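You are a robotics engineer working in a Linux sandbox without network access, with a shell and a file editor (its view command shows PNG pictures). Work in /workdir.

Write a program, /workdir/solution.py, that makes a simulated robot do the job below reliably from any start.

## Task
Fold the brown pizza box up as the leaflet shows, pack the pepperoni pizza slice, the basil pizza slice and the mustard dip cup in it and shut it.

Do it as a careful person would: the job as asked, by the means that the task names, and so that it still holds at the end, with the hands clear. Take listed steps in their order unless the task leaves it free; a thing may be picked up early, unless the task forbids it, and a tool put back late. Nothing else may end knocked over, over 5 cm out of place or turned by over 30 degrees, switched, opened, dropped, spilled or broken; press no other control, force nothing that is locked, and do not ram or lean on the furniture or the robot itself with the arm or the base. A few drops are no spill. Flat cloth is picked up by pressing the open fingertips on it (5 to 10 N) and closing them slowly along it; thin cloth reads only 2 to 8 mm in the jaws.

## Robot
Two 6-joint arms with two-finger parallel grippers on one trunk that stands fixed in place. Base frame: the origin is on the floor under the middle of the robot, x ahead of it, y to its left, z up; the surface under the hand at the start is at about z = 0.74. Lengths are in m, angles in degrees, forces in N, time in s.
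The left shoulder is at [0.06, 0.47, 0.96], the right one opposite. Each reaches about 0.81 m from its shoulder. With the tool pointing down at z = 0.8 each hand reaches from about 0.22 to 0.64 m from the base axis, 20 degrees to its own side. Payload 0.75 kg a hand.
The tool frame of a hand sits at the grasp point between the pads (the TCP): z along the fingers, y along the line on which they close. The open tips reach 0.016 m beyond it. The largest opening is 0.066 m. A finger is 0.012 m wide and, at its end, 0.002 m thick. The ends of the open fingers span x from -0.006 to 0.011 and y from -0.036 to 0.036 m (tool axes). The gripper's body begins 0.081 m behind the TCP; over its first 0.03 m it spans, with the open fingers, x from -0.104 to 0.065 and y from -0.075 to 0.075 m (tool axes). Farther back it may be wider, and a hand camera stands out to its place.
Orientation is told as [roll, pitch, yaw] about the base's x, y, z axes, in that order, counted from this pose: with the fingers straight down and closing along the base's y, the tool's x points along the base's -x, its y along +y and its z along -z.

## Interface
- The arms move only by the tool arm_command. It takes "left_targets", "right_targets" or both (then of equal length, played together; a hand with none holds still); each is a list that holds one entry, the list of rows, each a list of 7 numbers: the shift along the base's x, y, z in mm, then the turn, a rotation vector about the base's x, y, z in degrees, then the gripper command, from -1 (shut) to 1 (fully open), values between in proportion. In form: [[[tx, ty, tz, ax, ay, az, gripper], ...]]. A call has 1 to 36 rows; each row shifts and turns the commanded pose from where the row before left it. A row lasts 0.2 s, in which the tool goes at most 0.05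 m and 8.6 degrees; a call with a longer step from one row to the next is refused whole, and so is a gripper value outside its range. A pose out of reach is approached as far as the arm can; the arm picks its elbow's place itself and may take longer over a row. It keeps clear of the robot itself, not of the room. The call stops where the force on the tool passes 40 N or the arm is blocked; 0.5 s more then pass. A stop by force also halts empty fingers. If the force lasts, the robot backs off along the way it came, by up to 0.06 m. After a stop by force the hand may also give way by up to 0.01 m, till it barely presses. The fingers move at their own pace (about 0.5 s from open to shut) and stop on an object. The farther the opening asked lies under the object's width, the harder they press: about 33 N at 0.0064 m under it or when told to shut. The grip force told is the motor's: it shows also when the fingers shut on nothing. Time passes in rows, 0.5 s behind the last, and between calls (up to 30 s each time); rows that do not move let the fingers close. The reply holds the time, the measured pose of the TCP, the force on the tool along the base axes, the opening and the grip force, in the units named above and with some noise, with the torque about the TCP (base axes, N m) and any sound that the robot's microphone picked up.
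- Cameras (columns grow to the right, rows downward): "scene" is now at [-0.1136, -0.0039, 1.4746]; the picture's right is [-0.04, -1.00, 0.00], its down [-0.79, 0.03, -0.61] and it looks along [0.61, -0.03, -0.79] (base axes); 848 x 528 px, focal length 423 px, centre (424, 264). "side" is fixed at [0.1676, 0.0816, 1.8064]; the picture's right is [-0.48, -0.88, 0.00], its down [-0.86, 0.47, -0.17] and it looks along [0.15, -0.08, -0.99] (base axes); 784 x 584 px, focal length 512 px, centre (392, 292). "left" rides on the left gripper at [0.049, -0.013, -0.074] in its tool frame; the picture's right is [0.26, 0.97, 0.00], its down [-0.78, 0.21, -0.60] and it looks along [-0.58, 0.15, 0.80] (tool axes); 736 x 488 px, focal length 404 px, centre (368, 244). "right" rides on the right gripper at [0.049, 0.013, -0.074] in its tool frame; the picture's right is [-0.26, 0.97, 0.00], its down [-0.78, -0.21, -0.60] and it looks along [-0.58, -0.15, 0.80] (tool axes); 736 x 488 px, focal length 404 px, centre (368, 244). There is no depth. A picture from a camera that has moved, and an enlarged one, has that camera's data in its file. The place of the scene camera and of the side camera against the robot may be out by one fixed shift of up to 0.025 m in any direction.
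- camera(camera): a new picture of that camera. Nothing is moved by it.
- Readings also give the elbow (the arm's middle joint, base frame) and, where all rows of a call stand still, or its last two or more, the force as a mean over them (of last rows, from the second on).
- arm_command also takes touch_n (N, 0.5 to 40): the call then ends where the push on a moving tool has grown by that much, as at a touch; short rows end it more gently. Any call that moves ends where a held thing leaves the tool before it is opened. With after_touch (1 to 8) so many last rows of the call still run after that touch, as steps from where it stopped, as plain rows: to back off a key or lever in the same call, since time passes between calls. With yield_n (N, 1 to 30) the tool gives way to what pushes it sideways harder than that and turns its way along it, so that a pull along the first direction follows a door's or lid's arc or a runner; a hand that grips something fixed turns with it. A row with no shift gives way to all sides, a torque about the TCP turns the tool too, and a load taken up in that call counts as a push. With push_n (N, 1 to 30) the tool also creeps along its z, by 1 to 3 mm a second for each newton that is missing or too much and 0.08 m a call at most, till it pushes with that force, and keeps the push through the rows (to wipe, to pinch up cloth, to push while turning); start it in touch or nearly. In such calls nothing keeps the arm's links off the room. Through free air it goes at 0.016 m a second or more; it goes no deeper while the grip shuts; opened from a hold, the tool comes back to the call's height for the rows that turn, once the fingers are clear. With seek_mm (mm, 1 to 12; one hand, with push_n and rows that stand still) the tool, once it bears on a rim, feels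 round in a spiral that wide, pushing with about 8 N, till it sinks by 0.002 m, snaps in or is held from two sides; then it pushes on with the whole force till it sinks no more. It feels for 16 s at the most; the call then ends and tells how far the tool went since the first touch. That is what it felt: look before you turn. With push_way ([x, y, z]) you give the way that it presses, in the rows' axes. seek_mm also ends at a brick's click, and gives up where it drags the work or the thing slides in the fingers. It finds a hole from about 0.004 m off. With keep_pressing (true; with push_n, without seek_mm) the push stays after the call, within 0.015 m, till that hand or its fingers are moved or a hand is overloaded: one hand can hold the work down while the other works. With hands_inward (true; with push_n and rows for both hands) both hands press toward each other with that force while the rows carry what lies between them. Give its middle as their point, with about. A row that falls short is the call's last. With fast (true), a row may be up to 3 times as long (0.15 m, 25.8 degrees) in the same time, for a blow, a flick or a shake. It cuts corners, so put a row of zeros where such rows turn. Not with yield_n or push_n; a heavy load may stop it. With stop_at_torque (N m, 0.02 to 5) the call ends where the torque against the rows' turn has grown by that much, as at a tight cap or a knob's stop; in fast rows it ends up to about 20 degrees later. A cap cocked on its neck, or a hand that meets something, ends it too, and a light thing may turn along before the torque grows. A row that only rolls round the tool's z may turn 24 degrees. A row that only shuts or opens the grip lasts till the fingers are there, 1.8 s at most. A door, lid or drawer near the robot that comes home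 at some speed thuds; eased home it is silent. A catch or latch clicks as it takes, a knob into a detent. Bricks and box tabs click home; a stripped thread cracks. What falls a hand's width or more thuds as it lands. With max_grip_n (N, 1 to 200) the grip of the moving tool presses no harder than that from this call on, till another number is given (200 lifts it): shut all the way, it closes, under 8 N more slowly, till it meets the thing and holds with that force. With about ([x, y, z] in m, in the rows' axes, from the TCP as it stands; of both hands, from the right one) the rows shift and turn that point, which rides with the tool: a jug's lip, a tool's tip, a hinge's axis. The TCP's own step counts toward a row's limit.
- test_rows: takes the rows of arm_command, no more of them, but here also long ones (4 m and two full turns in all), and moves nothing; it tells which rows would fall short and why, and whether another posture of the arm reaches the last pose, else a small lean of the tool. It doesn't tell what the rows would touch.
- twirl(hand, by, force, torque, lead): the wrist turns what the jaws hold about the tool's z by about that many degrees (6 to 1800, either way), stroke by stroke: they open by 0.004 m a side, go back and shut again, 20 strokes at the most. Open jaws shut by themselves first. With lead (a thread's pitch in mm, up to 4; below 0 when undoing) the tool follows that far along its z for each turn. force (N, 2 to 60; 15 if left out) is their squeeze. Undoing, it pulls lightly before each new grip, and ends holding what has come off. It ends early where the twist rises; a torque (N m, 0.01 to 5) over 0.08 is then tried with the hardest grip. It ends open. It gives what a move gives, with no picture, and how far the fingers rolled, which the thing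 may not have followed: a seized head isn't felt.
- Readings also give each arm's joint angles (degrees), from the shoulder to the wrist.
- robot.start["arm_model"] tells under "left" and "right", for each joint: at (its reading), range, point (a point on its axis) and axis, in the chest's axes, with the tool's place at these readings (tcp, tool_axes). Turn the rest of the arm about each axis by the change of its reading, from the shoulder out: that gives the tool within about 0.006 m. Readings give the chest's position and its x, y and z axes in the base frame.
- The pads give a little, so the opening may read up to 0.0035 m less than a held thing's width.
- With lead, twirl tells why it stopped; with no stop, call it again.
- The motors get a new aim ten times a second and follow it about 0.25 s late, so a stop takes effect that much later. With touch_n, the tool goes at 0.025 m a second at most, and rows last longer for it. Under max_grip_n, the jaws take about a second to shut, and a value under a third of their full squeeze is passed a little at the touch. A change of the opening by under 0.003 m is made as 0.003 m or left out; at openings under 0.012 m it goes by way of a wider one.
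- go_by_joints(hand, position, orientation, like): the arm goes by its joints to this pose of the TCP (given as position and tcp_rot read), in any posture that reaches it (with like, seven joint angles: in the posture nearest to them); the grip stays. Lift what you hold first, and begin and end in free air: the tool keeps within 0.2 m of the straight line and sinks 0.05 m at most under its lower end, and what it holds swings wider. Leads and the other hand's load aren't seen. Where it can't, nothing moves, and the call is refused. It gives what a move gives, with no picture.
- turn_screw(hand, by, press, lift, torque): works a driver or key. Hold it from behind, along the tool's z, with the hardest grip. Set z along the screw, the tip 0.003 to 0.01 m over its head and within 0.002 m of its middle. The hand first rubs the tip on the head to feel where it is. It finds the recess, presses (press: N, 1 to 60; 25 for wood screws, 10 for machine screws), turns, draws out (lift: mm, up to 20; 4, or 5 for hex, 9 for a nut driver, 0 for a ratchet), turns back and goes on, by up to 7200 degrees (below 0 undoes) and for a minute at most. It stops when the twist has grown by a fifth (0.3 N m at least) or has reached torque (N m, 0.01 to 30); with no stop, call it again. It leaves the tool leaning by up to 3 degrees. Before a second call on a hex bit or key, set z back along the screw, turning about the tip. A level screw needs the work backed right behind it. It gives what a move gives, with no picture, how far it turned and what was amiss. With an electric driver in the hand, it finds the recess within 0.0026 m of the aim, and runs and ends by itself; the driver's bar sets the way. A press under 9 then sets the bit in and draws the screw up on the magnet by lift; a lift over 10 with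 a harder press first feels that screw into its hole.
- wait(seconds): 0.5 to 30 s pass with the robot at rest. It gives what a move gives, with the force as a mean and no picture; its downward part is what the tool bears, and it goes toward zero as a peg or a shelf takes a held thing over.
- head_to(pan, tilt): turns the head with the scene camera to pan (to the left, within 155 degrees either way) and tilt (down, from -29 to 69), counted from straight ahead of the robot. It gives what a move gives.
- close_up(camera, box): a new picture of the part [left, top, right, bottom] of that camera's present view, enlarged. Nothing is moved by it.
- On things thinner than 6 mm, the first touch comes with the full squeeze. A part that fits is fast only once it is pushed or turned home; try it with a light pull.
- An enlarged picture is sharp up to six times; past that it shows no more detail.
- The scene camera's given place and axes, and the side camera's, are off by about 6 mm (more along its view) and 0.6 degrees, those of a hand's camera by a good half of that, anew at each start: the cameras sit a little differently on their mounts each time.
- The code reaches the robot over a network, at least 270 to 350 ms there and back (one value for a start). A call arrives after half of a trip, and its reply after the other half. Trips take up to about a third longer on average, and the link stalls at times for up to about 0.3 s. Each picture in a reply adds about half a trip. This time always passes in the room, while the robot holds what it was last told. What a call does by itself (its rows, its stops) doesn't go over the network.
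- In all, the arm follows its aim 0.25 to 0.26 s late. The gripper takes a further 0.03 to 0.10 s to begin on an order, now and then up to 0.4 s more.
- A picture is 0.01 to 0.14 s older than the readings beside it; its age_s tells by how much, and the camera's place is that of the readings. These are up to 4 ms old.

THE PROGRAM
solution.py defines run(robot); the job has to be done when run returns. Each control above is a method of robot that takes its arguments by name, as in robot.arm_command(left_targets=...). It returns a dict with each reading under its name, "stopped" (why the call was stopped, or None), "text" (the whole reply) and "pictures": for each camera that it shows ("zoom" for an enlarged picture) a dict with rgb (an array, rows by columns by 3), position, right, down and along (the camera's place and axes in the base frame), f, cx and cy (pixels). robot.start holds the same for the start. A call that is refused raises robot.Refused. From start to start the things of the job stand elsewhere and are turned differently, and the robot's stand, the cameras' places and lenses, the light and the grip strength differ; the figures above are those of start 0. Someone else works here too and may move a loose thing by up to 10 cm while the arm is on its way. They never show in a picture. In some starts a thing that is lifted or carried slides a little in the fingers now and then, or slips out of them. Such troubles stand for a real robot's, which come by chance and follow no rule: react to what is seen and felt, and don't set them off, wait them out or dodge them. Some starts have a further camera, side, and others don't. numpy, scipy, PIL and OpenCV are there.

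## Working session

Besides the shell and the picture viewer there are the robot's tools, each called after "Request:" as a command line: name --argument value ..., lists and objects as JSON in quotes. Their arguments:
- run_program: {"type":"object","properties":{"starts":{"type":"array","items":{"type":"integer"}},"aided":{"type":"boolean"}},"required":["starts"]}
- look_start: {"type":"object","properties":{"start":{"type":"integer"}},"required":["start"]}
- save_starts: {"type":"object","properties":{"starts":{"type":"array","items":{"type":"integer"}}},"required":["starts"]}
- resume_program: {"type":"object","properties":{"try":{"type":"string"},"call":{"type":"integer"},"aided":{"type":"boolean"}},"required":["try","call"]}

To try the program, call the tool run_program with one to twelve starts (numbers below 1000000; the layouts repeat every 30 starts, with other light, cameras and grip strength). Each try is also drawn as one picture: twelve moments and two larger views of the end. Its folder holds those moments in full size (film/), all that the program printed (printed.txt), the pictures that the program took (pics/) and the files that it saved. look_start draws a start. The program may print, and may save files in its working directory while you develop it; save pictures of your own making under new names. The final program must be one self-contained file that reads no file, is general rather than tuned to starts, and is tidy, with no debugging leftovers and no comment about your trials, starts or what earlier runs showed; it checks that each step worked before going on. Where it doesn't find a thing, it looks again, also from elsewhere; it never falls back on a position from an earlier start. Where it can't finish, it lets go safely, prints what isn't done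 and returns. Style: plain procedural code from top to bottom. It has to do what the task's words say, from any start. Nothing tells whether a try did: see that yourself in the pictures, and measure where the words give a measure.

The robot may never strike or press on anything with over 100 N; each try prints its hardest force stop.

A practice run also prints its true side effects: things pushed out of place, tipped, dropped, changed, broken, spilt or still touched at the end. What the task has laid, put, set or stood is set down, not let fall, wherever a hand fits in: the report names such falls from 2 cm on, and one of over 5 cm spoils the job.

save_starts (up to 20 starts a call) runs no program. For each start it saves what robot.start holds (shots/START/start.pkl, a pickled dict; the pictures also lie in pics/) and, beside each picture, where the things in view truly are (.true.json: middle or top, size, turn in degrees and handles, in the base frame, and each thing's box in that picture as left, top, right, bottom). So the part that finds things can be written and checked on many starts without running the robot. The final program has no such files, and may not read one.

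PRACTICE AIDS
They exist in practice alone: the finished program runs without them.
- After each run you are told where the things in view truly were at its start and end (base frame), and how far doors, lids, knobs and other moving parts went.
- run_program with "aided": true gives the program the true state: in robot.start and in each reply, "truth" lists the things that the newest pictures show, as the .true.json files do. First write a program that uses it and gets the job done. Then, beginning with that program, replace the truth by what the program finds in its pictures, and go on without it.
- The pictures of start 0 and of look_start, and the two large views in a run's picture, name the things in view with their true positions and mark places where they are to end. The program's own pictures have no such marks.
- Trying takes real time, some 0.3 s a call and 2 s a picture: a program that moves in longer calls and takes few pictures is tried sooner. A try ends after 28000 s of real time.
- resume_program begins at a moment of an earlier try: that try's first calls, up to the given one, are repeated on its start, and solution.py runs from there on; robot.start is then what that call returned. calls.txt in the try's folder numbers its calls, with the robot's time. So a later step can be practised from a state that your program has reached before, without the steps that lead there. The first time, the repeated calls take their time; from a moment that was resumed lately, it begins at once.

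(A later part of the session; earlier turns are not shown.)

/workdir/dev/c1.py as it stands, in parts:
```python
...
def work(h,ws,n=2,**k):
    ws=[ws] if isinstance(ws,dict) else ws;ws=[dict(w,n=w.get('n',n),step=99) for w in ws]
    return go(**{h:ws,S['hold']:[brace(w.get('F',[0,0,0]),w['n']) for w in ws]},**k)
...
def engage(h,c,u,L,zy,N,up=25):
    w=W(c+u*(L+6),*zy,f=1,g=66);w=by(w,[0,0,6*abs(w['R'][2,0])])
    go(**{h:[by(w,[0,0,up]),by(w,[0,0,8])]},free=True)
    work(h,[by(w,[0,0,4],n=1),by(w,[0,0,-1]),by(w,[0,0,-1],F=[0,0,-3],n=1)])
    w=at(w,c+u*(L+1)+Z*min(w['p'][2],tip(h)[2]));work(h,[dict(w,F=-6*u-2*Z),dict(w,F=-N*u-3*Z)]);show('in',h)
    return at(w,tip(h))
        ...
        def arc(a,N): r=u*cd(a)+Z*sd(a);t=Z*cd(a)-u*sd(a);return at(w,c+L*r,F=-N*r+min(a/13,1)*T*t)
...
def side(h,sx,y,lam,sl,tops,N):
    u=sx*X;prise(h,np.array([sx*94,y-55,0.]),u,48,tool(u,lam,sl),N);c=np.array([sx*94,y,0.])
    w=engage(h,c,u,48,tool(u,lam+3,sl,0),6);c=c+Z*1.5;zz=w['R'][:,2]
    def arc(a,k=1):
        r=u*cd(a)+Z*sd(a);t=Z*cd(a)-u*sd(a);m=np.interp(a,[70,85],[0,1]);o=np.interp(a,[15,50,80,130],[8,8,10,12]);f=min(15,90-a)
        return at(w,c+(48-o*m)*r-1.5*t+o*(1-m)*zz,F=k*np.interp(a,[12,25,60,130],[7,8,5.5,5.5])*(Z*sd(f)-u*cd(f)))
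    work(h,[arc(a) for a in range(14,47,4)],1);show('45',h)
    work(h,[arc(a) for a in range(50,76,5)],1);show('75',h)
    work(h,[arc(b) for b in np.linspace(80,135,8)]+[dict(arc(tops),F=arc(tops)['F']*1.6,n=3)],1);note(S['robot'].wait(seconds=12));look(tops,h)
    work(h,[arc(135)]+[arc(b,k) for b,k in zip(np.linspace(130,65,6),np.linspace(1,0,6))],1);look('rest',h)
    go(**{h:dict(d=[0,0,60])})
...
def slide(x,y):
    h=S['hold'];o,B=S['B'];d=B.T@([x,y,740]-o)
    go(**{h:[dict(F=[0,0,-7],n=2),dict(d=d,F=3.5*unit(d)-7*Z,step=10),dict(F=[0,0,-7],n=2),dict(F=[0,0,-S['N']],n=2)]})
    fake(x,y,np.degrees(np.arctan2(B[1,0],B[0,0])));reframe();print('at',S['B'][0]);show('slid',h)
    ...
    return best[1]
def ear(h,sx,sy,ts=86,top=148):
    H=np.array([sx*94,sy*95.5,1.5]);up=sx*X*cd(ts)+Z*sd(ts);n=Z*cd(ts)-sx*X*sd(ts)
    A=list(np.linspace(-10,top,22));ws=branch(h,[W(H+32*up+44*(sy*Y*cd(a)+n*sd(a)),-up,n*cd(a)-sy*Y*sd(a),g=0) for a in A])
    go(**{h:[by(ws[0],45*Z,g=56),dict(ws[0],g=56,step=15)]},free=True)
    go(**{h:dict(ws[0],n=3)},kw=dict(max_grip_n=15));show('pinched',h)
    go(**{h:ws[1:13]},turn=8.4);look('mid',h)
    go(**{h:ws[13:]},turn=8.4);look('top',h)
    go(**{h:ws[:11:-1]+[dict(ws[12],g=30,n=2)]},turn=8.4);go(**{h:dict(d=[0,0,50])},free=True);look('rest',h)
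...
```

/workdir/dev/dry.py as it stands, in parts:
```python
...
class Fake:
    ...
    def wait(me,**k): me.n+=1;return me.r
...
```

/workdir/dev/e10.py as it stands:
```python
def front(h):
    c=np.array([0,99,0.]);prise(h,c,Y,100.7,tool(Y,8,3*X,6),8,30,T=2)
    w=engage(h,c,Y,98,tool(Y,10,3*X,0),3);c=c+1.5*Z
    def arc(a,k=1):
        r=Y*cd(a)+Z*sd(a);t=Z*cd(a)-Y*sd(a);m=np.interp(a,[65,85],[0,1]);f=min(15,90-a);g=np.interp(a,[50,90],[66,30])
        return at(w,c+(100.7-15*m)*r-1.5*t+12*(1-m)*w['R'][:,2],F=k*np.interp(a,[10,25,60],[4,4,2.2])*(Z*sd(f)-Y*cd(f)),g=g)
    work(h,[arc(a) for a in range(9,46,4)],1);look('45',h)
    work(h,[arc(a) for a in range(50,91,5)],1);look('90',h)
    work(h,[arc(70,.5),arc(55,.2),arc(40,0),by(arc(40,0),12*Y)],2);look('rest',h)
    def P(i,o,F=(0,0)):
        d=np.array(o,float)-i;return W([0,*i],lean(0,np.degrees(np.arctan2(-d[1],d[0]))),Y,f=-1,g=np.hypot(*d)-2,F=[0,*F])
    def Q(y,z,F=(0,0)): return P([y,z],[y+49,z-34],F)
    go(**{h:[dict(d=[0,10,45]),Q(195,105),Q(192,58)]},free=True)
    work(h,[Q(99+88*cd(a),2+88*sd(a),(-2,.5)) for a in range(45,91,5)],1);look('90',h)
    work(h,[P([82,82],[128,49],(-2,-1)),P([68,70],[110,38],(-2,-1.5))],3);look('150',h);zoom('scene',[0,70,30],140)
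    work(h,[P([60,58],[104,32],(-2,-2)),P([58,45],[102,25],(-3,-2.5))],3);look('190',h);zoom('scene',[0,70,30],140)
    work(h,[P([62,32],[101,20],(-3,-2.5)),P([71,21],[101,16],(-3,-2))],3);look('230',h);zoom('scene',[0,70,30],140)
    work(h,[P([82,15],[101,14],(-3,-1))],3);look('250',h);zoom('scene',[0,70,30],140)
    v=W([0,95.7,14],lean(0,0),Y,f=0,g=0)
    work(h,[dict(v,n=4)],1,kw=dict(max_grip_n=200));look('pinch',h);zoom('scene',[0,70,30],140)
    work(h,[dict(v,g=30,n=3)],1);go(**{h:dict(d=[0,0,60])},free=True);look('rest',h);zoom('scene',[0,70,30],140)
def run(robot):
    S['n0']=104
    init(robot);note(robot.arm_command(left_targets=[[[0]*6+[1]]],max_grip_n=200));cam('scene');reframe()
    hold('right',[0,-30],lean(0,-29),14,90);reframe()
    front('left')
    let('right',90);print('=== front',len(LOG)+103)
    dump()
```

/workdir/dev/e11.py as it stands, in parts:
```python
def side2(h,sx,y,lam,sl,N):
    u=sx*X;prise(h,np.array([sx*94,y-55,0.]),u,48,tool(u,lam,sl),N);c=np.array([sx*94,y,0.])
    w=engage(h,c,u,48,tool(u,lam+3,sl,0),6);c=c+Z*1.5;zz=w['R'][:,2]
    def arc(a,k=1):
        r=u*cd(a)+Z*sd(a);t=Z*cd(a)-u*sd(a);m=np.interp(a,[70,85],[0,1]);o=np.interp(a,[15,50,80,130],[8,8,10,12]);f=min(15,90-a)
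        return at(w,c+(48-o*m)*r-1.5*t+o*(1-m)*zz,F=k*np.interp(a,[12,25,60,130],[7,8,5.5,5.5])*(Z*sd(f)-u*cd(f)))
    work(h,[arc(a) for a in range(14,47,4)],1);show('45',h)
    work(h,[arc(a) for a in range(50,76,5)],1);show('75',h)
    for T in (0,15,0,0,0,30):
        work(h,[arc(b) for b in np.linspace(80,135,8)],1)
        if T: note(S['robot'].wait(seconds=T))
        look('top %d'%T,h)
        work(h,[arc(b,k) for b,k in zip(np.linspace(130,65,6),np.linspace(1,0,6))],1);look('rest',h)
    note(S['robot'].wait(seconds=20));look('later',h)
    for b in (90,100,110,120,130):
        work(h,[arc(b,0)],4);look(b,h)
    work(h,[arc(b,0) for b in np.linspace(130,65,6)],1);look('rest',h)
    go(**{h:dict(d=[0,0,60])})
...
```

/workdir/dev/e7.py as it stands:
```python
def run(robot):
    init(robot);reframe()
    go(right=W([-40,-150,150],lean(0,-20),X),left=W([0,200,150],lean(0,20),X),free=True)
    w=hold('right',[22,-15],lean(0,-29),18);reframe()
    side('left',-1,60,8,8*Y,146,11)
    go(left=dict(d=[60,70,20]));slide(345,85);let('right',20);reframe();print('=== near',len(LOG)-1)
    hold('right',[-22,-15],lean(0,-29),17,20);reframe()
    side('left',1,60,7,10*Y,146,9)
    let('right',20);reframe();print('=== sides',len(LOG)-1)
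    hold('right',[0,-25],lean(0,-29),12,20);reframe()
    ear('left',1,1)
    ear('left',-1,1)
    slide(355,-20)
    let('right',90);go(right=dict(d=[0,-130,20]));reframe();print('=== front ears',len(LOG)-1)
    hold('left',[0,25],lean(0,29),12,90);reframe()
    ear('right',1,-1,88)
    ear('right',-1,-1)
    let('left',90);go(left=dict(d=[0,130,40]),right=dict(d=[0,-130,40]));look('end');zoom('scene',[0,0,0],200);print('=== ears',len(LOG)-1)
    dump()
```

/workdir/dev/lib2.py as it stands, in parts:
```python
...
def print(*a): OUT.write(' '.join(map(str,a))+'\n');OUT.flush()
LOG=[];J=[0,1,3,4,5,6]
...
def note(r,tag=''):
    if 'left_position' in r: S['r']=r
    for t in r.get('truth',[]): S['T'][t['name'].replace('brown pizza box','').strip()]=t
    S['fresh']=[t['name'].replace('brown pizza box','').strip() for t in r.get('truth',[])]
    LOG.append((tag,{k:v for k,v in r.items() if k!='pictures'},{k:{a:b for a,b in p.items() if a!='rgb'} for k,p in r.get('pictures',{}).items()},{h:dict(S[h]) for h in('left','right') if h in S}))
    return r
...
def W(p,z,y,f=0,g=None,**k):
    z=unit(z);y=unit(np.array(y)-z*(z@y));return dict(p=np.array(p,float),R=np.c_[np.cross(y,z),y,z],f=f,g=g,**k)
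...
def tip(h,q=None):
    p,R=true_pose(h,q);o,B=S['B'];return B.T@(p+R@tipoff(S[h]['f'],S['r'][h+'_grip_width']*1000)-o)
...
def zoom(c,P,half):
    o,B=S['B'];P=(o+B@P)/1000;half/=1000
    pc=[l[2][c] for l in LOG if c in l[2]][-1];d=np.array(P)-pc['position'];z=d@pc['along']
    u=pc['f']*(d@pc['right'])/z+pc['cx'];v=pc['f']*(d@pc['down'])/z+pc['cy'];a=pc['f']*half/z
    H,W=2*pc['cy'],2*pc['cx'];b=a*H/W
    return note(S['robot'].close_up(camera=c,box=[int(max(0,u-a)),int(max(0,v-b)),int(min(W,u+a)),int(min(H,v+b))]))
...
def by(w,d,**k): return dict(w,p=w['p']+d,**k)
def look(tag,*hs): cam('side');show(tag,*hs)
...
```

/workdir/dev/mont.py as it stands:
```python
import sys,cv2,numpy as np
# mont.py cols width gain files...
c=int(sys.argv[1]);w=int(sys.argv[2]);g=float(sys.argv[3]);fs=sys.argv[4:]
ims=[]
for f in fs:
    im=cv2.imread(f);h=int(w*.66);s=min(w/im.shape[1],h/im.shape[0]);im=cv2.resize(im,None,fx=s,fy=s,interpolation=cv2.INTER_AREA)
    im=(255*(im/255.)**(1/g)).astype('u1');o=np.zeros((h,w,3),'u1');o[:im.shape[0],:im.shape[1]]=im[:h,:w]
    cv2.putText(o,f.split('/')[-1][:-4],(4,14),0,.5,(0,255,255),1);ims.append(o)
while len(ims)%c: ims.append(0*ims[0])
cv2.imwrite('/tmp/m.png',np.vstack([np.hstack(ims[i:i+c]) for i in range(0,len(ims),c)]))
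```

```bash
cd /workdir; python3 - <<'E'
s=open('dev/c1.py').read()
a=s.index("    work(h,[arc(b) for b in np.linspace(80,135,8)]");b=s.index("    work(h,[arc(135)]")
s=s[:a]+'''    work(h,[arc(b) for b in np.linspace(80,135,8)],1)
    for k in np.arange(.8,4,.3):
        d=tip(h)-c;a=np.degrees(np.arctan2(d[2],d@u))+2.7;print('   ',round(k,1),round(a))
        if a>tops-2.5 or 'dry' in S: break
        work(h,arc(tops,k),1)
    work(h,arc(tops,k-1),1);note(S['robot'].wait(seconds=12));look(tops,h)
'''+s[b:]
s=s.replace("F=[0,0,-3],n=1)])","F=[0,0,-5],n=1)])").replace("[dict(w,F=-6*u-2*Z),dict(w,F=-N*u-3*Z)]","[dict(w,F=-6*u-3*Z),dict(w,F=-N*u-(3+3*(u[0]>0))*Z)]")
s=s.replace("by(ws[0],45*Z,g=56),dict(ws[0],g=56,step=15)","by(ws[0],45*Z,g=46),dict(ws[0],g=46,step=15)")
open('dev/c1.py','w').write(s)
s=open('dev/e7.py').read().replace("    ear('left',1,1)\n","    ear('left',1,1);slide(362,70)\n").replace("slide(355,-20)","slide(362,-20)").replace("10*Y,146,9)","10*Y,146,10)")
open('dev/e7.py','w').write(s)
E
cat dev/lib2.py dev/c1.py dev/e7.py > solution.py; python3 dev/dry.py
```

```text
left [ 21.5   6.2  58.9 -14.3  21.4 -75.3] [ 63.3  55.  127.7  36.1  88.7 152.4]
right [  32.7    1.8   64.6   -5.6   25.8 -166.9] [ 62.1  54.3 123.9  44.9  78.9 137.7]
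110 calls 683 rows
```

Request:
run_program --starts '[0]' --aided true

```text
start 0: the program ran to its end; ended at 218 s after 116 calls; force stops 0; side effects: none; picture: runs/038_start0/film.png
truly, at the start (base frame, m): brown pizza box middle [0.387, 0.065, 0.741], turned 176.0 degrees; pepperoni pizza slice middle [0.351, 0.388, 0.75], turned -86.0 degrees; brown pizza box inside top [0.386, 0.063, 0.743], turned 176.0 degrees; basil pizza slice middle [0.444, 0.413, 0.75], turned 85.0 degrees; mustard dip cup middle [0.506, -0.392, 0.754], turned 157.0 degrees; brown pizza box right back ear middle [0.259, -0.049, 0.741], turned to 0.0 degrees (shut 90.0, open 0.0); brown pizza box back wall middle [0.377, -0.058, 0.741], turned to -0.0 degrees (shut 90.0, open 0.0); brown pizza box right lid wing middle [0.26, -0.171, 0.741], turned to 0.0 degrees (shut 90.0, open 0.0); brown pizza box right side middle [0.269, 0.074, 0.741], turned to 0.0 degrees (shut 90.0, open 0.0); brown pizza box lid middle [0.368, -0.176, 0.741], turned to 0.0 degrees (shut 90.0, open 0.0); brown pizza box left back ear middle [0.495, -0.067, 0.741], turned to 0.0 degrees (shut 90.0, open 0.0); brown pizza box inner wall middle [0.4, 0.242, 0.741], turned to 0.0 degrees (shut 90.0, open 0.0); brown pizza box wall top middle [0.398, 0.215, 0.741], turned to -0.0 degrees (shut 90.0, open 0.0); brown pizza box front wall middle [0.396, 0.188, 0.741], turned to -0.0 degrees (shut 90.0, open 0.0); brown pizza box left lid wing middle [0.476, -0.188, 0.741], turned to 0.0 degrees (shut 90.0, open 0.0); brown pizza box lid flap middle [0.359, -0.289, 0.741], turned to 0.0 degrees (shut 90.0, open 0.0)
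truly, at the end (base frame, m): brown pizza box middle [0.364, -0.012, 0.742], turned 177.0 degrees; pepperoni pizza slice middle [0.351, 0.388, 0.75], turned -86.0 degrees; brown pizza box inside top [0.363, -0.014, 0.743], turned 177.0 degrees; basil pizza slice middle [0.444, 0.413, 0.75], turned 85.0 degrees; mustard dip cup middle [0.506, -0.392, 0.754], turned 157.0 degrees; brown pizza box wall top middle [0.372, 0.139, 0.742], turned to -0.0 degrees (shut 90.0, open 0.0); brown pizza box inner wall middle [0.373, 0.165, 0.742], turned to -0.0 degrees (shut 90.0, open 0.0); brown pizza box right front ear middle [0.301, 0.093, 0.768], turned to 77.9 degrees (shut 90.0, open 0.0); brown pizza box left front ear middle [0.436, 0.086, 0.767], turned to 77.4 degrees (shut 90.0, open 0.0); brown pizza box right lid wing middle [0.242, -0.25, 0.742], turned to 0.0 degrees (shut 90.0, open 0.0); brown pizza box front wall middle [0.37, 0.111, 0.742], turned to 0.0 degrees (shut 90.0, open 0.0); brown pizza box lid middle [0.351, -0.253, 0.741], turned to 0.0 degrees (shut 90.0, open 0.0); brown pizza box right back ear middle [0.288, -0.109, 0.768], turned to 78.6 degrees (shut 90.0, open 0.0); brown pizza box back wall middle [0.357, -0.135, 0.741], turned to -0.0 degrees (shut 90.0, open 0.0); brown pizza box lid flap middle [0.344, -0.366, 0.741], turned to 0.0 degrees (shut 90.0, open 0.0); brown pizza box left back ear middle [0.427, -0.117, 0.767], turned to 78.3 degrees (shut 90.0, open 0.0)
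truly, parts that move: brown pizza box right back ear turns from 90 (shut) to 0 (open) degrees: 0 at the start, -16.6 to 148.2 on the way, 78.6 at the end; brown pizza box back wall turns from 90 (shut) to 0 (open) degrees: -0 at the start, -0 to -0 on the way, -0 at the end; brown pizza box right lid wing turns from 90 (shut) to 0 (open) degrees: 0 at the start, 0 to 0 on the way, 0 at the end; brown pizza box right side turns from 90 (shut) to 0 (open) degrees: 0 at the start, 0 to 142 on the way, 84.9 at the end; brown pizza box lid turns from 90 (shut) to 0 (open) degrees: 0 at the start, 0 to 0 on the way, 0 at the end; brown pizza box left back ear turns from 90 (shut) to 0 (open) degrees: 0 at the start, -23.7 to 147.9 on the way, 78.3 at the end; brown pizza box inner wall turns from 90 (shut) to 0 (open) degrees: 0 at the start, 0 to 0 on the way, -0 at the end; brown pizza box wall top turns from 90 (shut) to 0 (open) degrees: -0 at the start, -0 to -0 on the way, -0 at the end
```

```bash
cd /workdir; ./o | grep -v "^45\|^75\|^free\|^held\|^pinched\|^mid"
```

```text
in #9 l [-143.1    2.9    0.2] lag(-0 -2 -0) F(-15 4 9) w66  box(0 0 1) 1 t0
prised #11 l [-140.3    3.2   15.3] lag(-2 0 -7) F(-14 0 -6) w66 rs=18 box(1 -1 1) -0 t0
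in #16 l [-141.3   61.2    0.3] lag(2 1 -0) F(-10 3 7) w66  box(0 0 1) -0 t0
    0.8 139
    1.1 145
146 #23 l [-59.6  57.7  26.2] lag(5 -2 3) F(-2 2 9) w66 rbe=-17 rfe=-17 rs=142 box(4 -2 1) -0 t0
rest #25 l [-112.8   60.3   35.4] lag(1 2 -0) F(3 -3 -1) w66 rbe=-6 rfe=-6 rs=85 box(4 -2 1) -0 t0
at [352.  83. 740.]
slid #29 r [ 11.7 -10.9   4.4] lag(-2 2 -0) F(3 7 10) w66 rs=84 box(0 0 1) 0 t0
=== near 31
in #38 l [143.1   3.9   1.5] lag(0 -1 0) F(19 -4 2) w66 rfe=-5 box(-0 1 1) 0 t0
prised #40 l [137.8   7.5  18.2] lag(0 4 -5) F(17 -3 -4) w66 ls=21 box(-3 2 1) 1 t0
in #45 l [142.5  59.6   1.7] lag(-0 -0 1) F(13 -3 2) w66  box(0 0 1) 0 t0
    0.8 137
    1.1 139
    1.4 141
    1.7 142
    2.0 143
    2.3 145
146 #56 l [63.9 60.  23.4] lag(-1 -0 1) F(5 1 9) w66 lbe=-24 lfe=-24 ls=145 box(-2 2 1) 1 t0
rest #58 l [113.1  58.8  35.3] lag(-1 0 -0) F(-3 1 -0) w66 lbe=-11 lfe=-11 ls=86 box(-2 3 1) 1 t0
=== sides 61
top #71 l [71.8 58.5 34.6] lag(-1 0 -0) F(-4 4 0) w2 lfe=146 box(0 0 1) 0 t0
rest #74 l [ 53.9 103.9  85.1] lag(0 0 0) F(1 -1 -2) w30 lfe=78 ls=86 box(0 0 1) 0 t0
at [356.  72. 740.]
slid #76 r [ -1.  -27.1   4.4] lag(-7 1 -1) F(4 7 8) w66  box(0 0 1) 0 t0
top #82 l [-72.5  60.4  35.1] lag(0 2 0) F(-3 5 3) w2 rfe=148 rs=87 box(0 -1 1) 0 t0
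rest #85 l [-52.  102.3  87.6] lag(0 0 0) F(1 -0 -3) w30 rfe=78 rs=85 box(0 -1 1) 0 t0
at [365. -10. 740.]
slid #87 r [ -0.5 -37.    4.2] lag(-5 1 -1) F(4 5 8) w66 lfe=77 box(0 0 1) -0 t0
=== front ears 90
top #100 r [ 72.1 -60.4  31.5] lag(0 -2 -3) F(-4 -6 0) w2 lbe=148 box(0 0 1) -0 t0
rest #103 r [  52.5 -102.7   82.7] lag(0 0 0) F(-0 1 -2) w30 lbe=78 ls=87 box(0 0 1) -0 t0
top #109 r [-72.3 -60.3  34.8] lag(1 -2 -0) F(-2 -7 2) w2 rbe=148 rs=88 box(0 0 1) -0 t0
rest #112 r [ -53.3 -102.2   86.6] lag(0 0 0) F(-0 -1 -2) w30 rbe=79 rs=85 box(0 0 1) -0 t0
end #115  box(0 0 2) -0 t0
=== ears 116
```

```bash
cd /workdir; python3 - <<'E'
s=open('/workdir/dev/e10.py').read()
a=s.index("    work(h,[P([82,82]");b=s.index("    v=W([0,95.7,14]")
s=s[:a]+'''    work(h,[P([87,82],[133,50],(-1,-1)),P([75,72],[116,38],(-1,-1.5))],3);look('150',h);zoom('scene',[0,70,30],140)
    work(h,[P([67,57],[107,33],(-1,-2.5))],3);look('175',h)
    work(h,[P([61,45],[103,28],(-2,-2.5))],3);look('200',h);zoom('scene',[0,70,30],140)
    work(h,[P([63,32],[102,20],(-2,-2.5))],3);look('215',h)
    work(h,[P([71,21],[101.5,16],(-2,-2))],3);look('230',h);zoom('scene',[0,70,30],140)
    work(h,[P([82,15],[101.5,14],(-2,-1))],3);look('250',h);zoom('scene',[0,70,30],140)
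'''+s[b:]
s=s.replace("S['n0']=104","S['n0']=116").replace("len(LOG)+103","len(LOG)+115").replace("(-2,.5)) for a","(-1.5,.5)) for a")
open('/workdir/dev/e10.py','w').write(s)
E
cat dev/lib2.py dev/c1.py dev/e10.py > solution.py
```

```text
(no output)
```

Request:
resume_program --try "038_start0" --call 116 --aided true

```text
start 0: the program crashed; ended at 270 s after 35 calls; force stops 1, the hardest at 40 N; side effects: pizza box is still touched; pizza box inner is still touched; picture: runs/039_start0/film.png
truly, at the start (base frame, m): brown pizza box middle [0.387, 0.065, 0.741], turned 176.0 degrees; pepperoni pizza slice middle [0.351, 0.388, 0.75], turned -86.0 degrees; brown pizza box inside top [0.386, 0.063, 0.743], turned 176.0 degrees; basil pizza slice middle [0.444, 0.413, 0.75], turned 85.0 degrees; mustard dip cup middle [0.506, -0.392, 0.754], turned 157.0 degrees; brown pizza box right back ear middle [0.259, -0.049, 0.741], turned to 0.0 degrees (shut 90.0, open 0.0); brown pizza box back wall middle [0.377, -0.058, 0.741], turned to -0.0 degrees (shut 90.0, open 0.0); brown pizza box right lid wing middle [0.26, -0.171, 0.741], turned to 0.0 degrees (shut 90.0, open 0.0); brown pizza box right side middle [0.269, 0.074, 0.741], turned to 0.0 degrees (shut 90.0, open 0.0); brown pizza box lid middle [0.368, -0.176, 0.741], turned to 0.0 degrees (shut 90.0, open 0.0); brown pizza box left back ear middle [0.495, -0.067, 0.741], turned to 0.0 degrees (shut 90.0, open 0.0); brown pizza box inner wall middle [0.4, 0.242, 0.741], turned to 0.0 degrees (shut 90.0, open 0.0); brown pizza box wall top middle [0.398, 0.215, 0.741], turned to -0.0 degrees (shut 90.0, open 0.0); brown pizza box front wall middle [0.396, 0.188, 0.741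], turned to -0.0 degrees (shut 90.0, open 0.0); brown pizza box left lid wing middle [0.476, -0.188, 0.741], turned to 0.0 degrees (shut 90.0, open 0.0); brown pizza box lid flap middle [0.359, -0.289, 0.741], turned to 0.0 degrees (shut 90.0, open 0.0)
truly, at the end (base frame, m): brown pizza box middle [0.367, -0.014, 0.741], turned 176.0 degrees; pepperoni pizza slice middle [0.351, 0.388, 0.75], turned -86.0 degrees; brown pizza box inside top [0.367, -0.016, 0.743], turned 176.0 degrees; basil pizza slice middle [0.444, 0.413, 0.75], turned 85.0 degrees; mustard dip cup middle [0.506, -0.392, 0.754], turned 157.0 degrees; brown pizza box wall top middle [0.373, 0.08, 0.791], turned to 62.5 degrees (shut 90.0, open 0.0); brown pizza box inner wall middle [0.371, 0.054, 0.793], turned to 25.5 degrees (shut 90.0, open 0.0); brown pizza box front wall middle [0.373, 0.084, 0.766], turned to 91.8 degrees (shut 90.0, open 0.0); brown pizza box left front ear middle [0.441, 0.067, 0.768], turned to 110.3 degrees (shut 90.0, open 0.0); brown pizza box right front ear middle [0.303, 0.076, 0.768], turned to 110.5 degrees (shut 90.0, open 0.0); brown pizza box back wall middle [0.359, -0.137, 0.742], turned to 0.1 degrees (shut 90.0, open 0.0); brown pizza box left back ear middle [0.43, -0.119, 0.768], turned to 78.3 degrees (shut 90.0, open 0.0); brown pizza box right back ear middle [0.291, -0.11, 0.768], turned to 78.5 degrees (shut 90.0, open 0.0); brown pizza box left side middle [0.463, -0.02, 0.766], turned to 84.4 degrees (shut 90.0, open 0.0); brown pizza box right side middle [0.271, -0.008, 0.766], turned to 84.4 degrees (shut 90.0, open 0.0); brown pizza box lid middle [0.352, -0.255, 0.742], turned to -0.2 degrees (shut 90.0, open 0.0)
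truly, parts that move: brown pizza box right back ear turns from 90 (shut) to 0 (open) degrees: 0 at the start, -16.6 to 148.2 on the way, 78.5 at the end; brown pizza box back wall turns from 90 (shut) to 0 (open) degrees: -0 at the start, -0 to 0.2 on the way, 0.1 at the end; brown pizza box right lid wing turns from 90 (shut) to 0 (open) degrees: 0 at the start, 0 to 0 on the way, 0 at the end; brown pizza box right side turns from 90 (shut) to 0 (open) degrees: 0 at the start, 0 to 142 on the way, 84.4 at the end; brown pizza box lid turns from 90 (shut) to 0 (open) degrees: 0 at the start, -0.2 to 0 on the way, -0.2 at the end; brown pizza box left back ear turns from 90 (shut) to 0 (open) degrees: 0 at the start, -23.7 to 147.9 on the way, 78.3 at the end; brown pizza box inner wall turns from 90 (shut) to 0 (open) degrees: 0 at the start, -1.2 to 27.2 on the way, 25.5 at the end; brown pizza box wall top turns from 90 (shut) to 0 (open) degrees: -0 at the start, -0 to 62.5 on the way, 62.5 at the end
Traceback (most recent call last):
  File "solution.py", line 244, in run
    front('left')
    ~~~~~^^^^^^^^
  File "solution.py", line 234, in front
    work(h,[P([63,32],[102,20],(-2,-2.5))],3);look('215',h)
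    ~~~~^^^^^^^^^^^^^^^^^^^^^^^^^^^^^^^^^^^^^
  File "solution.py", line 136, in work
    return go(**{h:ws,S['hold']:[brace(w.get('F',[0,0,0]),w['n']) for w in ws]},**k)
  File "solution.py", line 96, in go
    print('STOP',r['stopped']);print(r['text'][-200:]);show('stop',*hands);dump();raise SystemError
                                                                                  ^^^^^^^^^^^^^^^^^
SystemError
```

```bash
cd /workdir; ./o; d=$(ls -d runs/*/ | tail -1); python3 dev/mont.py 3 520 1.4 $(ls $d/pics/*zoom.png | tail -6)
```

```text
held #122 r [  2.9 -28.8   4.9] lag(3 1 0) F(-2 -4 20) w66 lbe=78 lfe=77 ls=87 rbe=79 rfe=78 rs=85 box(0 0 1) -0 t0
in #126 l [  0.5 201.2   0.4] lag(1 1 0) F(-4 14 8) w66  box(-0 1 1) -0 t0
prised #128 l [  0.6 183.2  50.5] lag(0 -5 -0) F(-0 7 -0) w66 fw=13 iw=14 wt=24 box(0 0 1) -0 t0
free #130 l [  0.3 200.   49.7] lag(-0 -1 -1) F(3 -4 -2) w66 fw=0 iw=-1 wt=6 box(0 0 1) -0 t0
in #133 l [  2.1 199.8   0.6] lag(2 2 0) F(-3 7 7) w66  box(0 0 1) -0 t0
45 #135 l [  1.7 168.6  61.1] lag(2 -1 1) F(-0 4 -1) w66 fw=22 iw=14 wt=30 box(0 0 1) -0 t0
90 #137 l [ 1.8 96.1 90.6] lag(2 -4 3) F(-3 5 3) w30 fw=73 iw=10 lfe=86 ls=81 rfe=86 rs=81 wt=32 box(0 0 1) -0 t0
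rest #139 l [ -0.8 185.5  53.1] lag(-0 -1 -0) F(4 -4 -1) w66 fw=35 iw=1 lfe=78 rfe=78 wt=14 box(0 0 1) -0 t0
90 #142 l [ 2.7 97.1 92.8] lag(3 -1 2) F(-3 4 1) w59 fw=81 iw=4 lfe=88 ls=80 rfe=87 rs=79 wt=21 box(0 0 1) -0 t0
150 #144 l [ 2.5 76.  73.9] lag(3 1 1) F(1 2 5) w53 fw=92 iw=10 lfe=103 rfe=102 wt=33 box(0 0 1) -0 t0
175 #147 l [ 2.7 68.3 60.6] lag(3 1 4) F(-6 9 11) w45 fw=93 iw=14 lfe=110 ls=81 rfe=110 rs=81 wt=58 box(0 0 1) -0 t0
200 #149 l [ 5.1 64.9 56.1] lag(5 4 11) F(-12 19 24) w44 iw=27 lfe=111 ls=82 rbe=78 rfe=112 rs=82 wt=56 box(1 -2 1) -0 t0
STOP stopped in row 3 (left hand): the force on the tool passed its limit at 40 N (the readings are from after the stop); the commanded pose is now the measured one
.4]
stops so far: 1, the hardest at 40 N
stopped in row 3 (left hand): the force on the tool passed its limit at 40 N (the readings are from after the stop); the commanded pose is now the measured one
stop #151 l [ 7.  62.9 53.9] lag(7 1 22) F(1 1 2) w41 r [  5.7 -30.9   5.1] lag(6 0 0) F(-1 -3 8) w66 fw=92 iw=26 ls=84 rfe=111 rs=84 wt=62 box(3 -3 1) -1 t0
    return go(**{h:ws,S['hold']:[brace(w.get('F',[0,0,0]),w['n']) for w in ws]},**k)
  File "solution.py", line 96, in go
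    print('STOP',r['stopped']);print(r['text'][-200:]);show('stop',*hands);dump();raise SystemError
                                                                                  ^^^^^^^^^^^^^^^^^
SystemError
```

View /tmp/m.png

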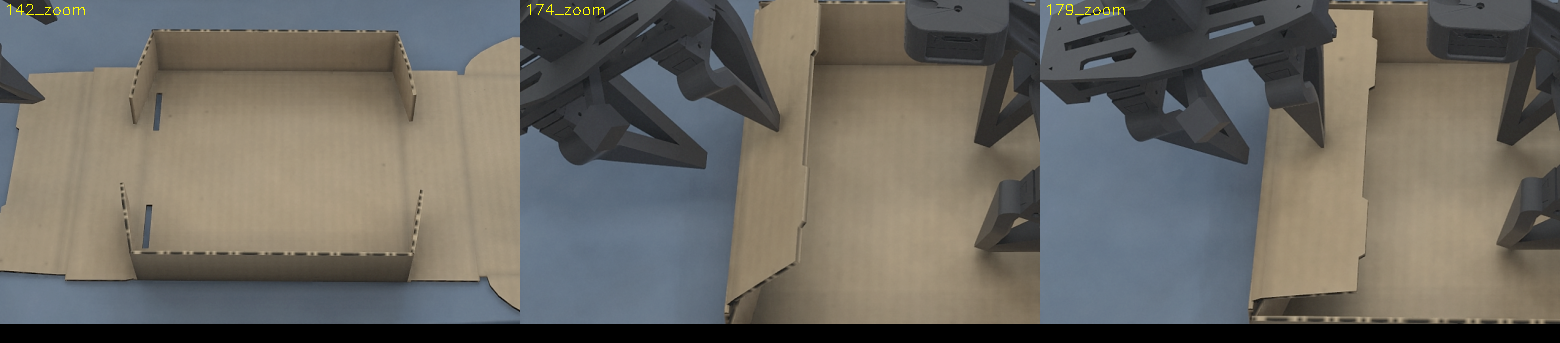

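```bash
cd /workdir; python3 - <<'E'
s=open('dev/c1.py').read()
s=s.replace("def ear(h,sx,sy,ts=86,top=148)","def ear(h,sx,sy,ts=89,top=163)").replace("np.linspace(-10,top,22)","np.linspace(-16,top,23)")
s=s.replace("if a>tops-2.5 or","if a>tops-1.5 or").replace("work(h,arc(tops,k),1)","work(h,arc(tops+2,k),1)").replace("np.arange(.8,4,.3)","np.arange(1,4.1,.3)")
open('dev/c1.py','w').write(s)
s=open('dev/e7.py').read().replace(",146,",",152,").replace("ear('right',1,-1,88)","ear('right',1,-1)").replace("slide(362,70)","slide(372,70)").replace("slide(362,-20)","slide(366,-20)")
open('dev/e7.py','w').write(s)
E
cat dev/lib2.py dev/c1.py dev/e7.py > solution.py; python3 dev/dry.py
```

```text
REACH right 0 [ 59.8  22.8 115.4  -1.3  42.3 172.8] [-106.7 -137.8   33.3]
REACH right 0 [ 59.8  22.8 115.4  -1.3  42.3 172.8] [-106.7 -137.8   33.3]
left [ 21.5   6.2  58.9 -14.3  21.4 -79.9] [ 63.3  55.  124.9  35.7  88.7 152.4]
right [ 32.4   4.4  60.3  -1.3  26.3 -63.4] [ 61.8  54.3 120.9  44.4  78.9 172.8]
110 calls 707 rows
```

```bash
cd /workdir; python3 - <<'E'
s=open('dev/c1.py').read()
s=s.replace("np.linspace(-16,top,23)","np.linspace(-4,top,22)").replace("by(ws[0],45*Z,g=46),dict(ws[0],g=46,step=15)","by(ws[0],45*Z-12*n,g=50),by(ws[0],-12*n,g=50,step=15)")
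open('dev/c1.py','w').write(s)
E
cat dev/lib2.py dev/c1.py dev/e7.py > solution.py; python3 dev/dry.py
```

```text
left [ 21.5   6.2  58.9 -14.3  21.4 -68.3] [ 63.3  55.  125.5  35.7  88.7 152.4]
right [ 32.3   5.4  60.3  -1.3  26.3 -51.8] [ 61.8  54.3 119.5  44.4  78.9 161. ]
110 calls 689 rows
```

Request:
run_program --starts '[0]' --aided true

```text
start 0: the program ran to its end; ended at 219 s after 116 calls; force stops 0; side effects: none; picture: runs/040_start0/film.png
truly, at the start (base frame, m): brown pizza box middle [0.387, 0.065, 0.741], turned 176.0 degrees; pepperoni pizza slice middle [0.351, 0.388, 0.75], turned -86.0 degrees; brown pizza box inside top [0.386, 0.063, 0.743], turned 176.0 degrees; basil pizza slice middle [0.444, 0.413, 0.75], turned 85.0 degrees; mustard dip cup middle [0.506, -0.392, 0.754], turned 157.0 degrees; brown pizza box right back ear middle [0.259, -0.049, 0.741], turned to 0.0 degrees (shut 90.0, open 0.0); brown pizza box back wall middle [0.377, -0.058, 0.741], turned to -0.0 degrees (shut 90.0, open 0.0); brown pizza box right lid wing middle [0.26, -0.171, 0.741], turned to 0.0 degrees (shut 90.0, open 0.0); brown pizza box right side middle [0.269, 0.074, 0.741], turned to 0.0 degrees (shut 90.0, open 0.0); brown pizza box lid middle [0.368, -0.176, 0.741], turned to 0.0 degrees (shut 90.0, open 0.0); brown pizza box left back ear middle [0.495, -0.067, 0.741], turned to 0.0 degrees (shut 90.0, open 0.0); brown pizza box inner wall middle [0.4, 0.242, 0.741], turned to 0.0 degrees (shut 90.0, open 0.0); brown pizza box wall top middle [0.398, 0.215, 0.741], turned to -0.0 degrees (shut 90.0, open 0.0); brown pizza box front wall middle [0.396, 0.188, 0.741], turned to -0.0 degrees (shut 90.0, open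 0.0); brown pizza box left lid wing middle [0.476, -0.188, 0.741], turned to 0.0 degrees (shut 90.0, open 0.0); brown pizza box lid flap middle [0.359, -0.289, 0.741], turned to 0.0 degrees (shut 90.0, open 0.0)
truly, at the end (base frame, m): brown pizza box middle [0.37, -0.014, 0.742], turned 178.0 degrees; pepperoni pizza slice middle [0.351, 0.388, 0.75], turned -86.0 degrees; brown pizza box inside top [0.369, -0.016, 0.743], turned 178.0 degrees; basil pizza slice middle [0.444, 0.413, 0.75], turned 85.0 degrees; mustard dip cup middle [0.506, -0.392, 0.754], turned 157.0 degrees; brown pizza box inner wall middle [0.376, 0.163, 0.742], turned to -0.0 degrees (shut 90.0, open 0.0); brown pizza box wall top middle [0.375, 0.136, 0.742], turned to -0.0 degrees (shut 90.0, open 0.0); brown pizza box lid middle [0.36, -0.255, 0.741], turned to 0.0 degrees (shut 90.0, open 0.0); brown pizza box front wall middle [0.374, 0.109, 0.742], turned to 0.0 degrees (shut 90.0, open 0.0); brown pizza box right front ear middle [0.306, 0.086, 0.768], turned to 86.2 degrees (shut 90.0, open 0.0); brown pizza box left front ear middle [0.439, 0.081, 0.766], turned to 85.9 degrees (shut 90.0, open 0.0); brown pizza box right lid wing middle [0.252, -0.255, 0.742], turned to 0.0 degrees (shut 90.0, open 0.0); brown pizza box right back ear middle [0.296, -0.109, 0.768], turned to 86.6 degrees (shut 90.0, open 0.0); brown pizza box back wall middle [0.365, -0.138, 0.741], turned to -0.0 degrees (shut 90.0, open 0.0); brown pizza box lid flap middle [0.356, -0.369, 0.741], turned to 0.0 degrees (shut 90.0, open 0.0); brown pizza box left back ear middle [0.434, -0.114, 0.766], turned to 86.3 degrees (shut 90.0, open 0.0)
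truly, parts that move: brown pizza box right back ear turns from 90 (shut) to 0 (open) degrees: 0 at the start, -35.9 to 161 on the way, 86.6 at the end; brown pizza box back wall turns from 90 (shut) to 0 (open) degrees: -0 at the start, -0 to -0 on the way, -0 at the end; brown pizza box right lid wing turns from 90 (shut) to 0 (open) degrees: 0 at the start, 0 to 0 on the way, 0 at the end; brown pizza box right side turns from 90 (shut) to 0 (open) degrees: 0 at the start, 0 to 149.1 on the way, 84.3 at the end; brown pizza box lid turns from 90 (shut) to 0 (open) degrees: 0 at the start, 0 to 0 on the way, 0 at the end; brown pizza box left back ear turns from 90 (shut) to 0 (open) degrees: 0 at the start, -54.7 to 161.5 on the way, 86.3 at the end; brown pizza box inner wall turns from 90 (shut) to 0 (open) degrees: 0 at the start, 0 to 0 on the way, -0 at the end; brown pizza box wall top turns from 90 (shut) to 0 (open) degrees: -0 at the start, -0 to -0 on the way, -0 at the end
```

```bash
cd /workdir; ./o | grep -v "^45\|^75\|^free\|^held\|^pinched\|^mid"
```

```text
in #9 l [-143.1    3.6    0.2] lag(-0 -1 -0) F(-16 5 8) w66  box(0 0 1) 1 t0
prised #11 l [-141.5    3.6   15.2] lag(-4 -0 -7) F(-13 0 -6) w66 rs=19 box(0 -1 1) 1 t0
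in #16 l [-141.3   61.6    0.2] lag(2 2 0) F(-10 4 6) w66  box(0 0 1) -0 t0
    1.0 139
    1.3 147
    1.6 152
152 #24 l [-60.   58.1  26.3] lag(3 -2 7) F(0 -3 5) w66 rbe=-25 rfe=-25 rs=144 box(2 0 1) -0 t0
rest #26 l [-112.7   60.1   36.2] lag(1 1 1) F(2 -3 -2) w66 rbe=-18 rfe=-18 rs=84 box(2 0 1) -0 t0
at [350.  84. 740.]
slid #30 r [ 13.9 -11.    4.5] lag(-2 3 -0) F(3 7 12) w66  box(0 0 1) -0 t0
=== near 32
in #39 l [143.9   4.7   1.5] lag(1 -0 0) F(15 -2 1) w66  box(0 0 1) -0 t0
prised #41 l [137.4   8.9  19.9] lag(-1 4 -3) F(15 -2 -2) w66 ls=22 box(-2 2 1) 1 t0
in #46 l [141.9  58.9   1.5] lag(-1 -1 0) F(12 -2 2) w66  box(0 0 1) -0 t0
    1.0 137
    1.3 142
    1.6 146
    1.9 149
    2.2 152
152 #56 l [63.1 59.  20.6] lag(0 -1 1) F(4 0 4) w66 lbe=-44 lfe=-44 ls=149 box(-2 2 1) 1 t0
rest #58 l [111.9  58.   34.9] lag(-2 -0 -1) F(-3 2 2) w66 lbe=-26 lfe=-26 ls=88 box(-2 2 1) 1 t0
=== sides 61
top #71 l [81.1 52.9 32.7] lag(-1 -0 -1) F(-4 3 -1) w2 lfe=162 box(0 0 1) -0 t0
rest #74 l [51.6 94.2 83.7] lag(0 0 0) F(-0 -1 -2) w30 lfe=86 box(0 0 1) -0 t0
at [362.  77. 740.]
slid #76 r [  0.8 -25.9   4.3] lag(-9 7 -1) F(-1 2 14) w66  box(0 0 1) -0 t0
top #82 l [-80.5  57.3  32.8] lag(1 4 -1) F(2 -1 -1) w2 rfe=161 box(0 0 1) -0 t0
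rest #85 l [-50.8  92.2  85.6] lag(0 0 0) F(0 -0 -2) w30 rfe=86 rs=84 box(0 0 1) -0 t0
at [370. -14. 740.]
slid #87 r [  2.5 -37.1   4.5] lag(-5 2 -0) F(1 4 9) w66  box(0 0 1) 0 t0
=== front ears 90
top #100 r [ 81.1 -54.9  31.5] lag(-1 -1 -2) F(-5 -6 0) w2 lbe=162 box(0 -1 1) 0 t0
rest #103 r [ 50.3 -94.6  81.6] lag(0 0 0) F(-0 -0 -3) w30 lbe=86 box(0 -1 1) 0 t0
top #109 r [-78.8 -58.9  33. ] lag(3 -5 -1) F(1 -3 2) w2 rbe=161 rs=92 box(0 -1 1) 0 t0
rest #112 r [-51.7 -93.3  84.3] lag(0 0 0) F(-0 1 -2) w30 rbe=87 rs=84 box(0 -1 1) 0 t0
end #115  box(0 0 2) 0 t0
=== ears 116
```

```bash
cd /workdir; python3 - <<'E'
s=open('/workdir/dev/e10.py').read()
a=s.index("    work(h,[P([87,82]");b=s.index("    v=W([0,95.7,14]")
s=s[:a]+'''    work(h,[P([82,83],[130,50],(-1,-1)),P([68,72],[112,38],(-1,-1.5))],3);look('150',h);zoom('scene',[0,70,30],140)
    work(h,[P([62,58],[106,33],(-1,-2.5))],3);look('175',h)
    work(h,[P([70,56],[116,33],(1,-2.5))],3);look('back',h)
    work(h,[P([72,64],[116,35],(0,-1.5))],3);look('up',h)
    work(h,[P([60,60],[101,32],(-2,-2))],3);look('in',h)
    work(h,[P([58,45],[101,28],(-2,-2.5))],3);look('200',h);zoom('scene',[0,70,30],140)
    work(h,[P([62,32],[101,20],(-2,-2.5))],3);look('215',h)
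    work(h,[P([71,21],[101,16],(-2,-2))],3);look('230',h);zoom('scene',[0,70,30],140)
    work(h,[P([82,15],[101,14],(-2,-1))],3);look('250',h);zoom('scene',[0,70,30],140)
'''+s[b:]
open('/workdir/dev/e10.py','w').write(s)
E
cat dev/lib2.py dev/c1.py dev/e10.py > solution.py
```

```text
(no output)
```

Request:
resume_program --try "040_start0" --call 116 --aided true

```text
start 0: the program crashed; ended at 280 s after 43 calls; force stops 0; side effects: pizza box is still touched; pizza box inner is still touched; picture: runs/041_start0/film.png
truly, at the start (base frame, m): brown pizza box middle [0.387, 0.065, 0.741], turned 176.0 degrees; pepperoni pizza slice middle [0.351, 0.388, 0.75], turned -86.0 degrees; brown pizza box inside top [0.386, 0.063, 0.743], turned 176.0 degrees; basil pizza slice middle [0.444, 0.413, 0.75], turned 85.0 degrees; mustard dip cup middle [0.506, -0.392, 0.754], turned 157.0 degrees; brown pizza box right back ear middle [0.259, -0.049, 0.741], turned to 0.0 degrees (shut 90.0, open 0.0); brown pizza box back wall middle [0.377, -0.058, 0.741], turned to -0.0 degrees (shut 90.0, open 0.0); brown pizza box right lid wing middle [0.26, -0.171, 0.741], turned to 0.0 degrees (shut 90.0, open 0.0); brown pizza box right side middle [0.269, 0.074, 0.741], turned to 0.0 degrees (shut 90.0, open 0.0); brown pizza box lid middle [0.368, -0.176, 0.741], turned to 0.0 degrees (shut 90.0, open 0.0); brown pizza box left back ear middle [0.495, -0.067, 0.741], turned to 0.0 degrees (shut 90.0, open 0.0); brown pizza box inner wall middle [0.4, 0.242, 0.741], turned to 0.0 degrees (shut 90.0, open 0.0); brown pizza box wall top middle [0.398, 0.215, 0.741], turned to -0.0 degrees (shut 90.0, open 0.0); brown pizza box front wall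 middle [0.396, 0.188, 0.741], turned to -0.0 degrees (shut 90.0, open 0.0); brown pizza box left lid wing middle [0.476, -0.188, 0.741], turned to 0.0 degrees (shut 90.0, open 0.0); brown pizza box lid flap middle [0.359, -0.289, 0.741], turned to 0.0 degrees (shut 90.0, open 0.0)
truly, at the end (base frame, m): brown pizza box middle [0.373, -0.017, 0.741], turned 178.0 degrees; pepperoni pizza slice middle [0.351, 0.388, 0.75], turned -86.0 degrees; brown pizza box inside top [0.373, -0.018, 0.743], turned 178.0 degrees; basil pizza slice middle [0.444, 0.413, 0.75], turned 85.0 degrees; mustard dip cup middle [0.506, -0.392, 0.754], turned 157.0 degrees; brown pizza box wall top middle [0.376, 0.079, 0.789], turned to 96.8 degrees (shut 90.0, open 0.0); brown pizza box inner wall middle [0.376, 0.059, 0.771], turned to 39.7 degrees (shut 90.0, open 0.0); brown pizza box front wall middle [0.377, 0.082, 0.766], turned to 90.2 degrees (shut 90.0, open 0.0); brown pizza box left front ear middle [0.441, 0.077, 0.766], turned to 89.8 degrees (shut 90.0, open 0.0); brown pizza box right front ear middle [0.312, 0.081, 0.765], turned to 91.2 degrees (shut 90.0, open 0.0); brown pizza box back wall middle [0.368, -0.14, 0.741], turned to -0.0 degrees (shut 90.0, open 0.0); brown pizza box right back ear middle [0.302, -0.111, 0.765], turned to 86.4 degrees (shut 90.0, open 0.0); brown pizza box left back ear middle [0.436, -0.117, 0.765], turned to 86.2 degrees (shut 90.0, open 0.0); brown pizza box right side middle [0.279, -0.013, 0.766], turned to 90.4 degrees (shut 90.0, open 0.0); brown pizza box left side middle [0.467, -0.02, 0.766], turned to 90.0 degrees (shut 90.0, open 0.0); brown pizza box lid middle [0.363, -0.258, 0.741], turned to -0.0 degrees (shut 90.0,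 open 0.0)
truly, parts that move: brown pizza box right back ear turns from 90 (shut) to 0 (open) degrees: 0 at the start, -35.9 to 161 on the way, 86.4 at the end; brown pizza box back wall turns from 90 (shut) to 0 (open) degrees: -0 at the start, -0 to -0 on the way, -0 at the end; brown pizza box right lid wing turns from 90 (shut) to 0 (open) degrees: 0 at the start, 0 to 0 on the way, 0 at the end; brown pizza box right side turns from 90 (shut) to 0 (open) degrees: 0 at the start, 0 to 149.1 on the way, 90.4 at the end; brown pizza box lid turns from 90 (shut) to 0 (open) degrees: 0 at the start, 0 to 0 on the way, -0 at the end; brown pizza box left back ear turns from 90 (shut) to 0 (open) degrees: 0 at the start, -54.7 to 161.5 on the way, 86.2 at the end; brown pizza box inner wall turns from 90 (shut) to 0 (open) degrees: 0 at the start, -1.2 to 39.8 on the way, 39.7 at the end; brown pizza box wall top turns from 90 (shut) to 0 (open) degrees: -0 at the start, -0 to 97.5 on the way, 96.8 at the end
Traceback (most recent call last):
  File "solution.py", line 247, in run
    front('left')
    ~~~~~^^^^^^^^
  File "solution.py", line 238, in front
    work(h,[P([71,21],[101,16],(-2,-2))],3);look('230',h);zoom('scene',[0,70,30],140)
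    ~~~~^^^^^^^^^^^^^^^^^^^^^^^^^^^^^^^^^^^
  File "solution.py", line 136, in work
    return go(**{h:ws,S['hold']:[brace(w.get('F',[0,0,0]),w['n']) for w in ws]},**k)
  File "solution.py", line 96, in go
    print('STOP',r['stopped']);print(r['text'][-200:]);show('stop',*hands);dump();raise SystemError
                                                                                  ^^^^^^^^^^^^^^^^^
SystemError
```

```bash
cd /workdir; ./o; d=$(ls -d runs/*/ | tail -1); python3 dev/mont.py 3 520 1.4 $(ls $d/pics/*zoom.png | tail -6)
```

```text
held #122 r [  1.1 -28.8   4.4] lag(1 1 -1) F(-3 -3 18) w66 lbe=86 lfe=86 ls=88 rbe=87 rfe=86 rs=84 box(0 0 1) 0 t0
in #126 l [  2.3 200.9   0.5] lag(2 0 0) F(-3 12 5) w66  box(0 0 1) 0 t0
prised #128 l [  2.  182.3  51.4] lag(-0 -5 1) F(1 7 -1) w66 fw=14 iw=14 wt=23 box(0 0 1) 0 t0
free #130 l [  1.9 201.2  50. ] lag(-0 -0 -1) F(4 -3 -1) w66 fw=0 iw=-1 wt=6 box(0 0 1) 0 t0
in #133 l [  1.  200.3   0.6] lag(1 2 0) F(-3 8 7) w66  box(0 0 1) 0 t0
45 #135 l [  0.8 168.8  59.7] lag(1 -0 -0) F(-1 4 -1) w66 fw=19 iw=14 wt=34 box(0 0 1) 0 t0
90 #137 l [ 0.9 97.1 89.9] lag(1 -3 3) F(-3 5 3) w30 fw=69 iw=11 lfe=88 wt=38 box(0 0 1) 0 t0
rest #139 l [ -1.5 184.6  52.4] lag(-1 -2 -1) F(3 -3 -2) w64 fw=33 iw=1 lfe=86 wt=18 box(0 0 1) 0 t0
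90 #142 l [ 1.2 98.3 92.7] lag(1 -1 3) F(-3 3 1) w58 fw=78 iw=4 lfe=88 ls=87 rfe=88 wt=26 box(0 0 1) 0 t0
150 #144 l [ 2.4 68.3 74.9] lag(2 1 2) F(-3 5 5) w55 fw=91 iw=11 lfe=90 rfe=94 wt=43 box(0 0 1) 0 t0
175 #147 l [ 2.4 61.9 60.9] lag(2 0 3) F(-3 4 5) w49 iw=12 lfe=91 ls=88 rfe=97 rs=85 wt=65 box(0 0 1) 0 t0
back #149 l [ 2.4 67.7 61.9] lag(2 -2 6) F(-0 -1 2) w49 fw=84 iw=11 lfe=89 rfe=89 wt=71 box(0 0 1) 0 t0
up #151 l [ 2.3 72.4 66.8] lag(2 -0 3) F(3 -1 1) w49 fw=81 iw=8 rfe=88 rs=84 wt=66 box(0 0 1) 0 t0
in #153 l [ 2.7 61.  61.8] lag(3 1 1) F(-3 6 4) w49 fw=91 iw=9 lfe=90 rfe=98 rs=85 wt=67 box(0 0 1) 0 t0
200 #155 l [ 3.4 57.6 48.5] lag(3 0 3) F(-2 6 5) w46 iw=11 ls=89 rs=89 wt=84 box(0 0 1) 0 t0
215 #158 l [ 3.9 62.5 37.6] lag(4 0 6) F(-7 14 11) w39 fw=90 iw=20 ls=90 rbe=86 rfe=93 rs=90 wt=97 box(1 0 1) 0 t0
STOP stopped in row 3 (left hand): the held thing left the tool; the commanded pose is now the measured one
est axes: [[1.0, 0.0, 0.0001], [0.0, 1.0, 0.0], [-0.0001, 0.0, 1.0]]
head pan, tilt: [-2.4, 52.4]
stopped in row 3 (left hand): the held thing left the tool; the commanded pose is now the measured one
stop #159 l [ 6.  71.2 32.1] lag(6 0 11) F(-0 -0 3) w28 r [  3.  -28.4   4.8] lag(3 2 -0) F(0 0 -0) w66 iw=40 rfe=91 box(3 -3 1) 0 t0
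    return go(**{h:ws,S['hold']:[brace(w.get('F',[0,0,0]),w['n']) for w in ws]},**k)
  File "solution.py", line 96, in go
    print('STOP',r['stopped']);print(r['text'][-200:]);show('stop',*hands);dump();raise SystemError
                                                                                  ^^^^^^^^^^^^^^^^^
SystemError
```

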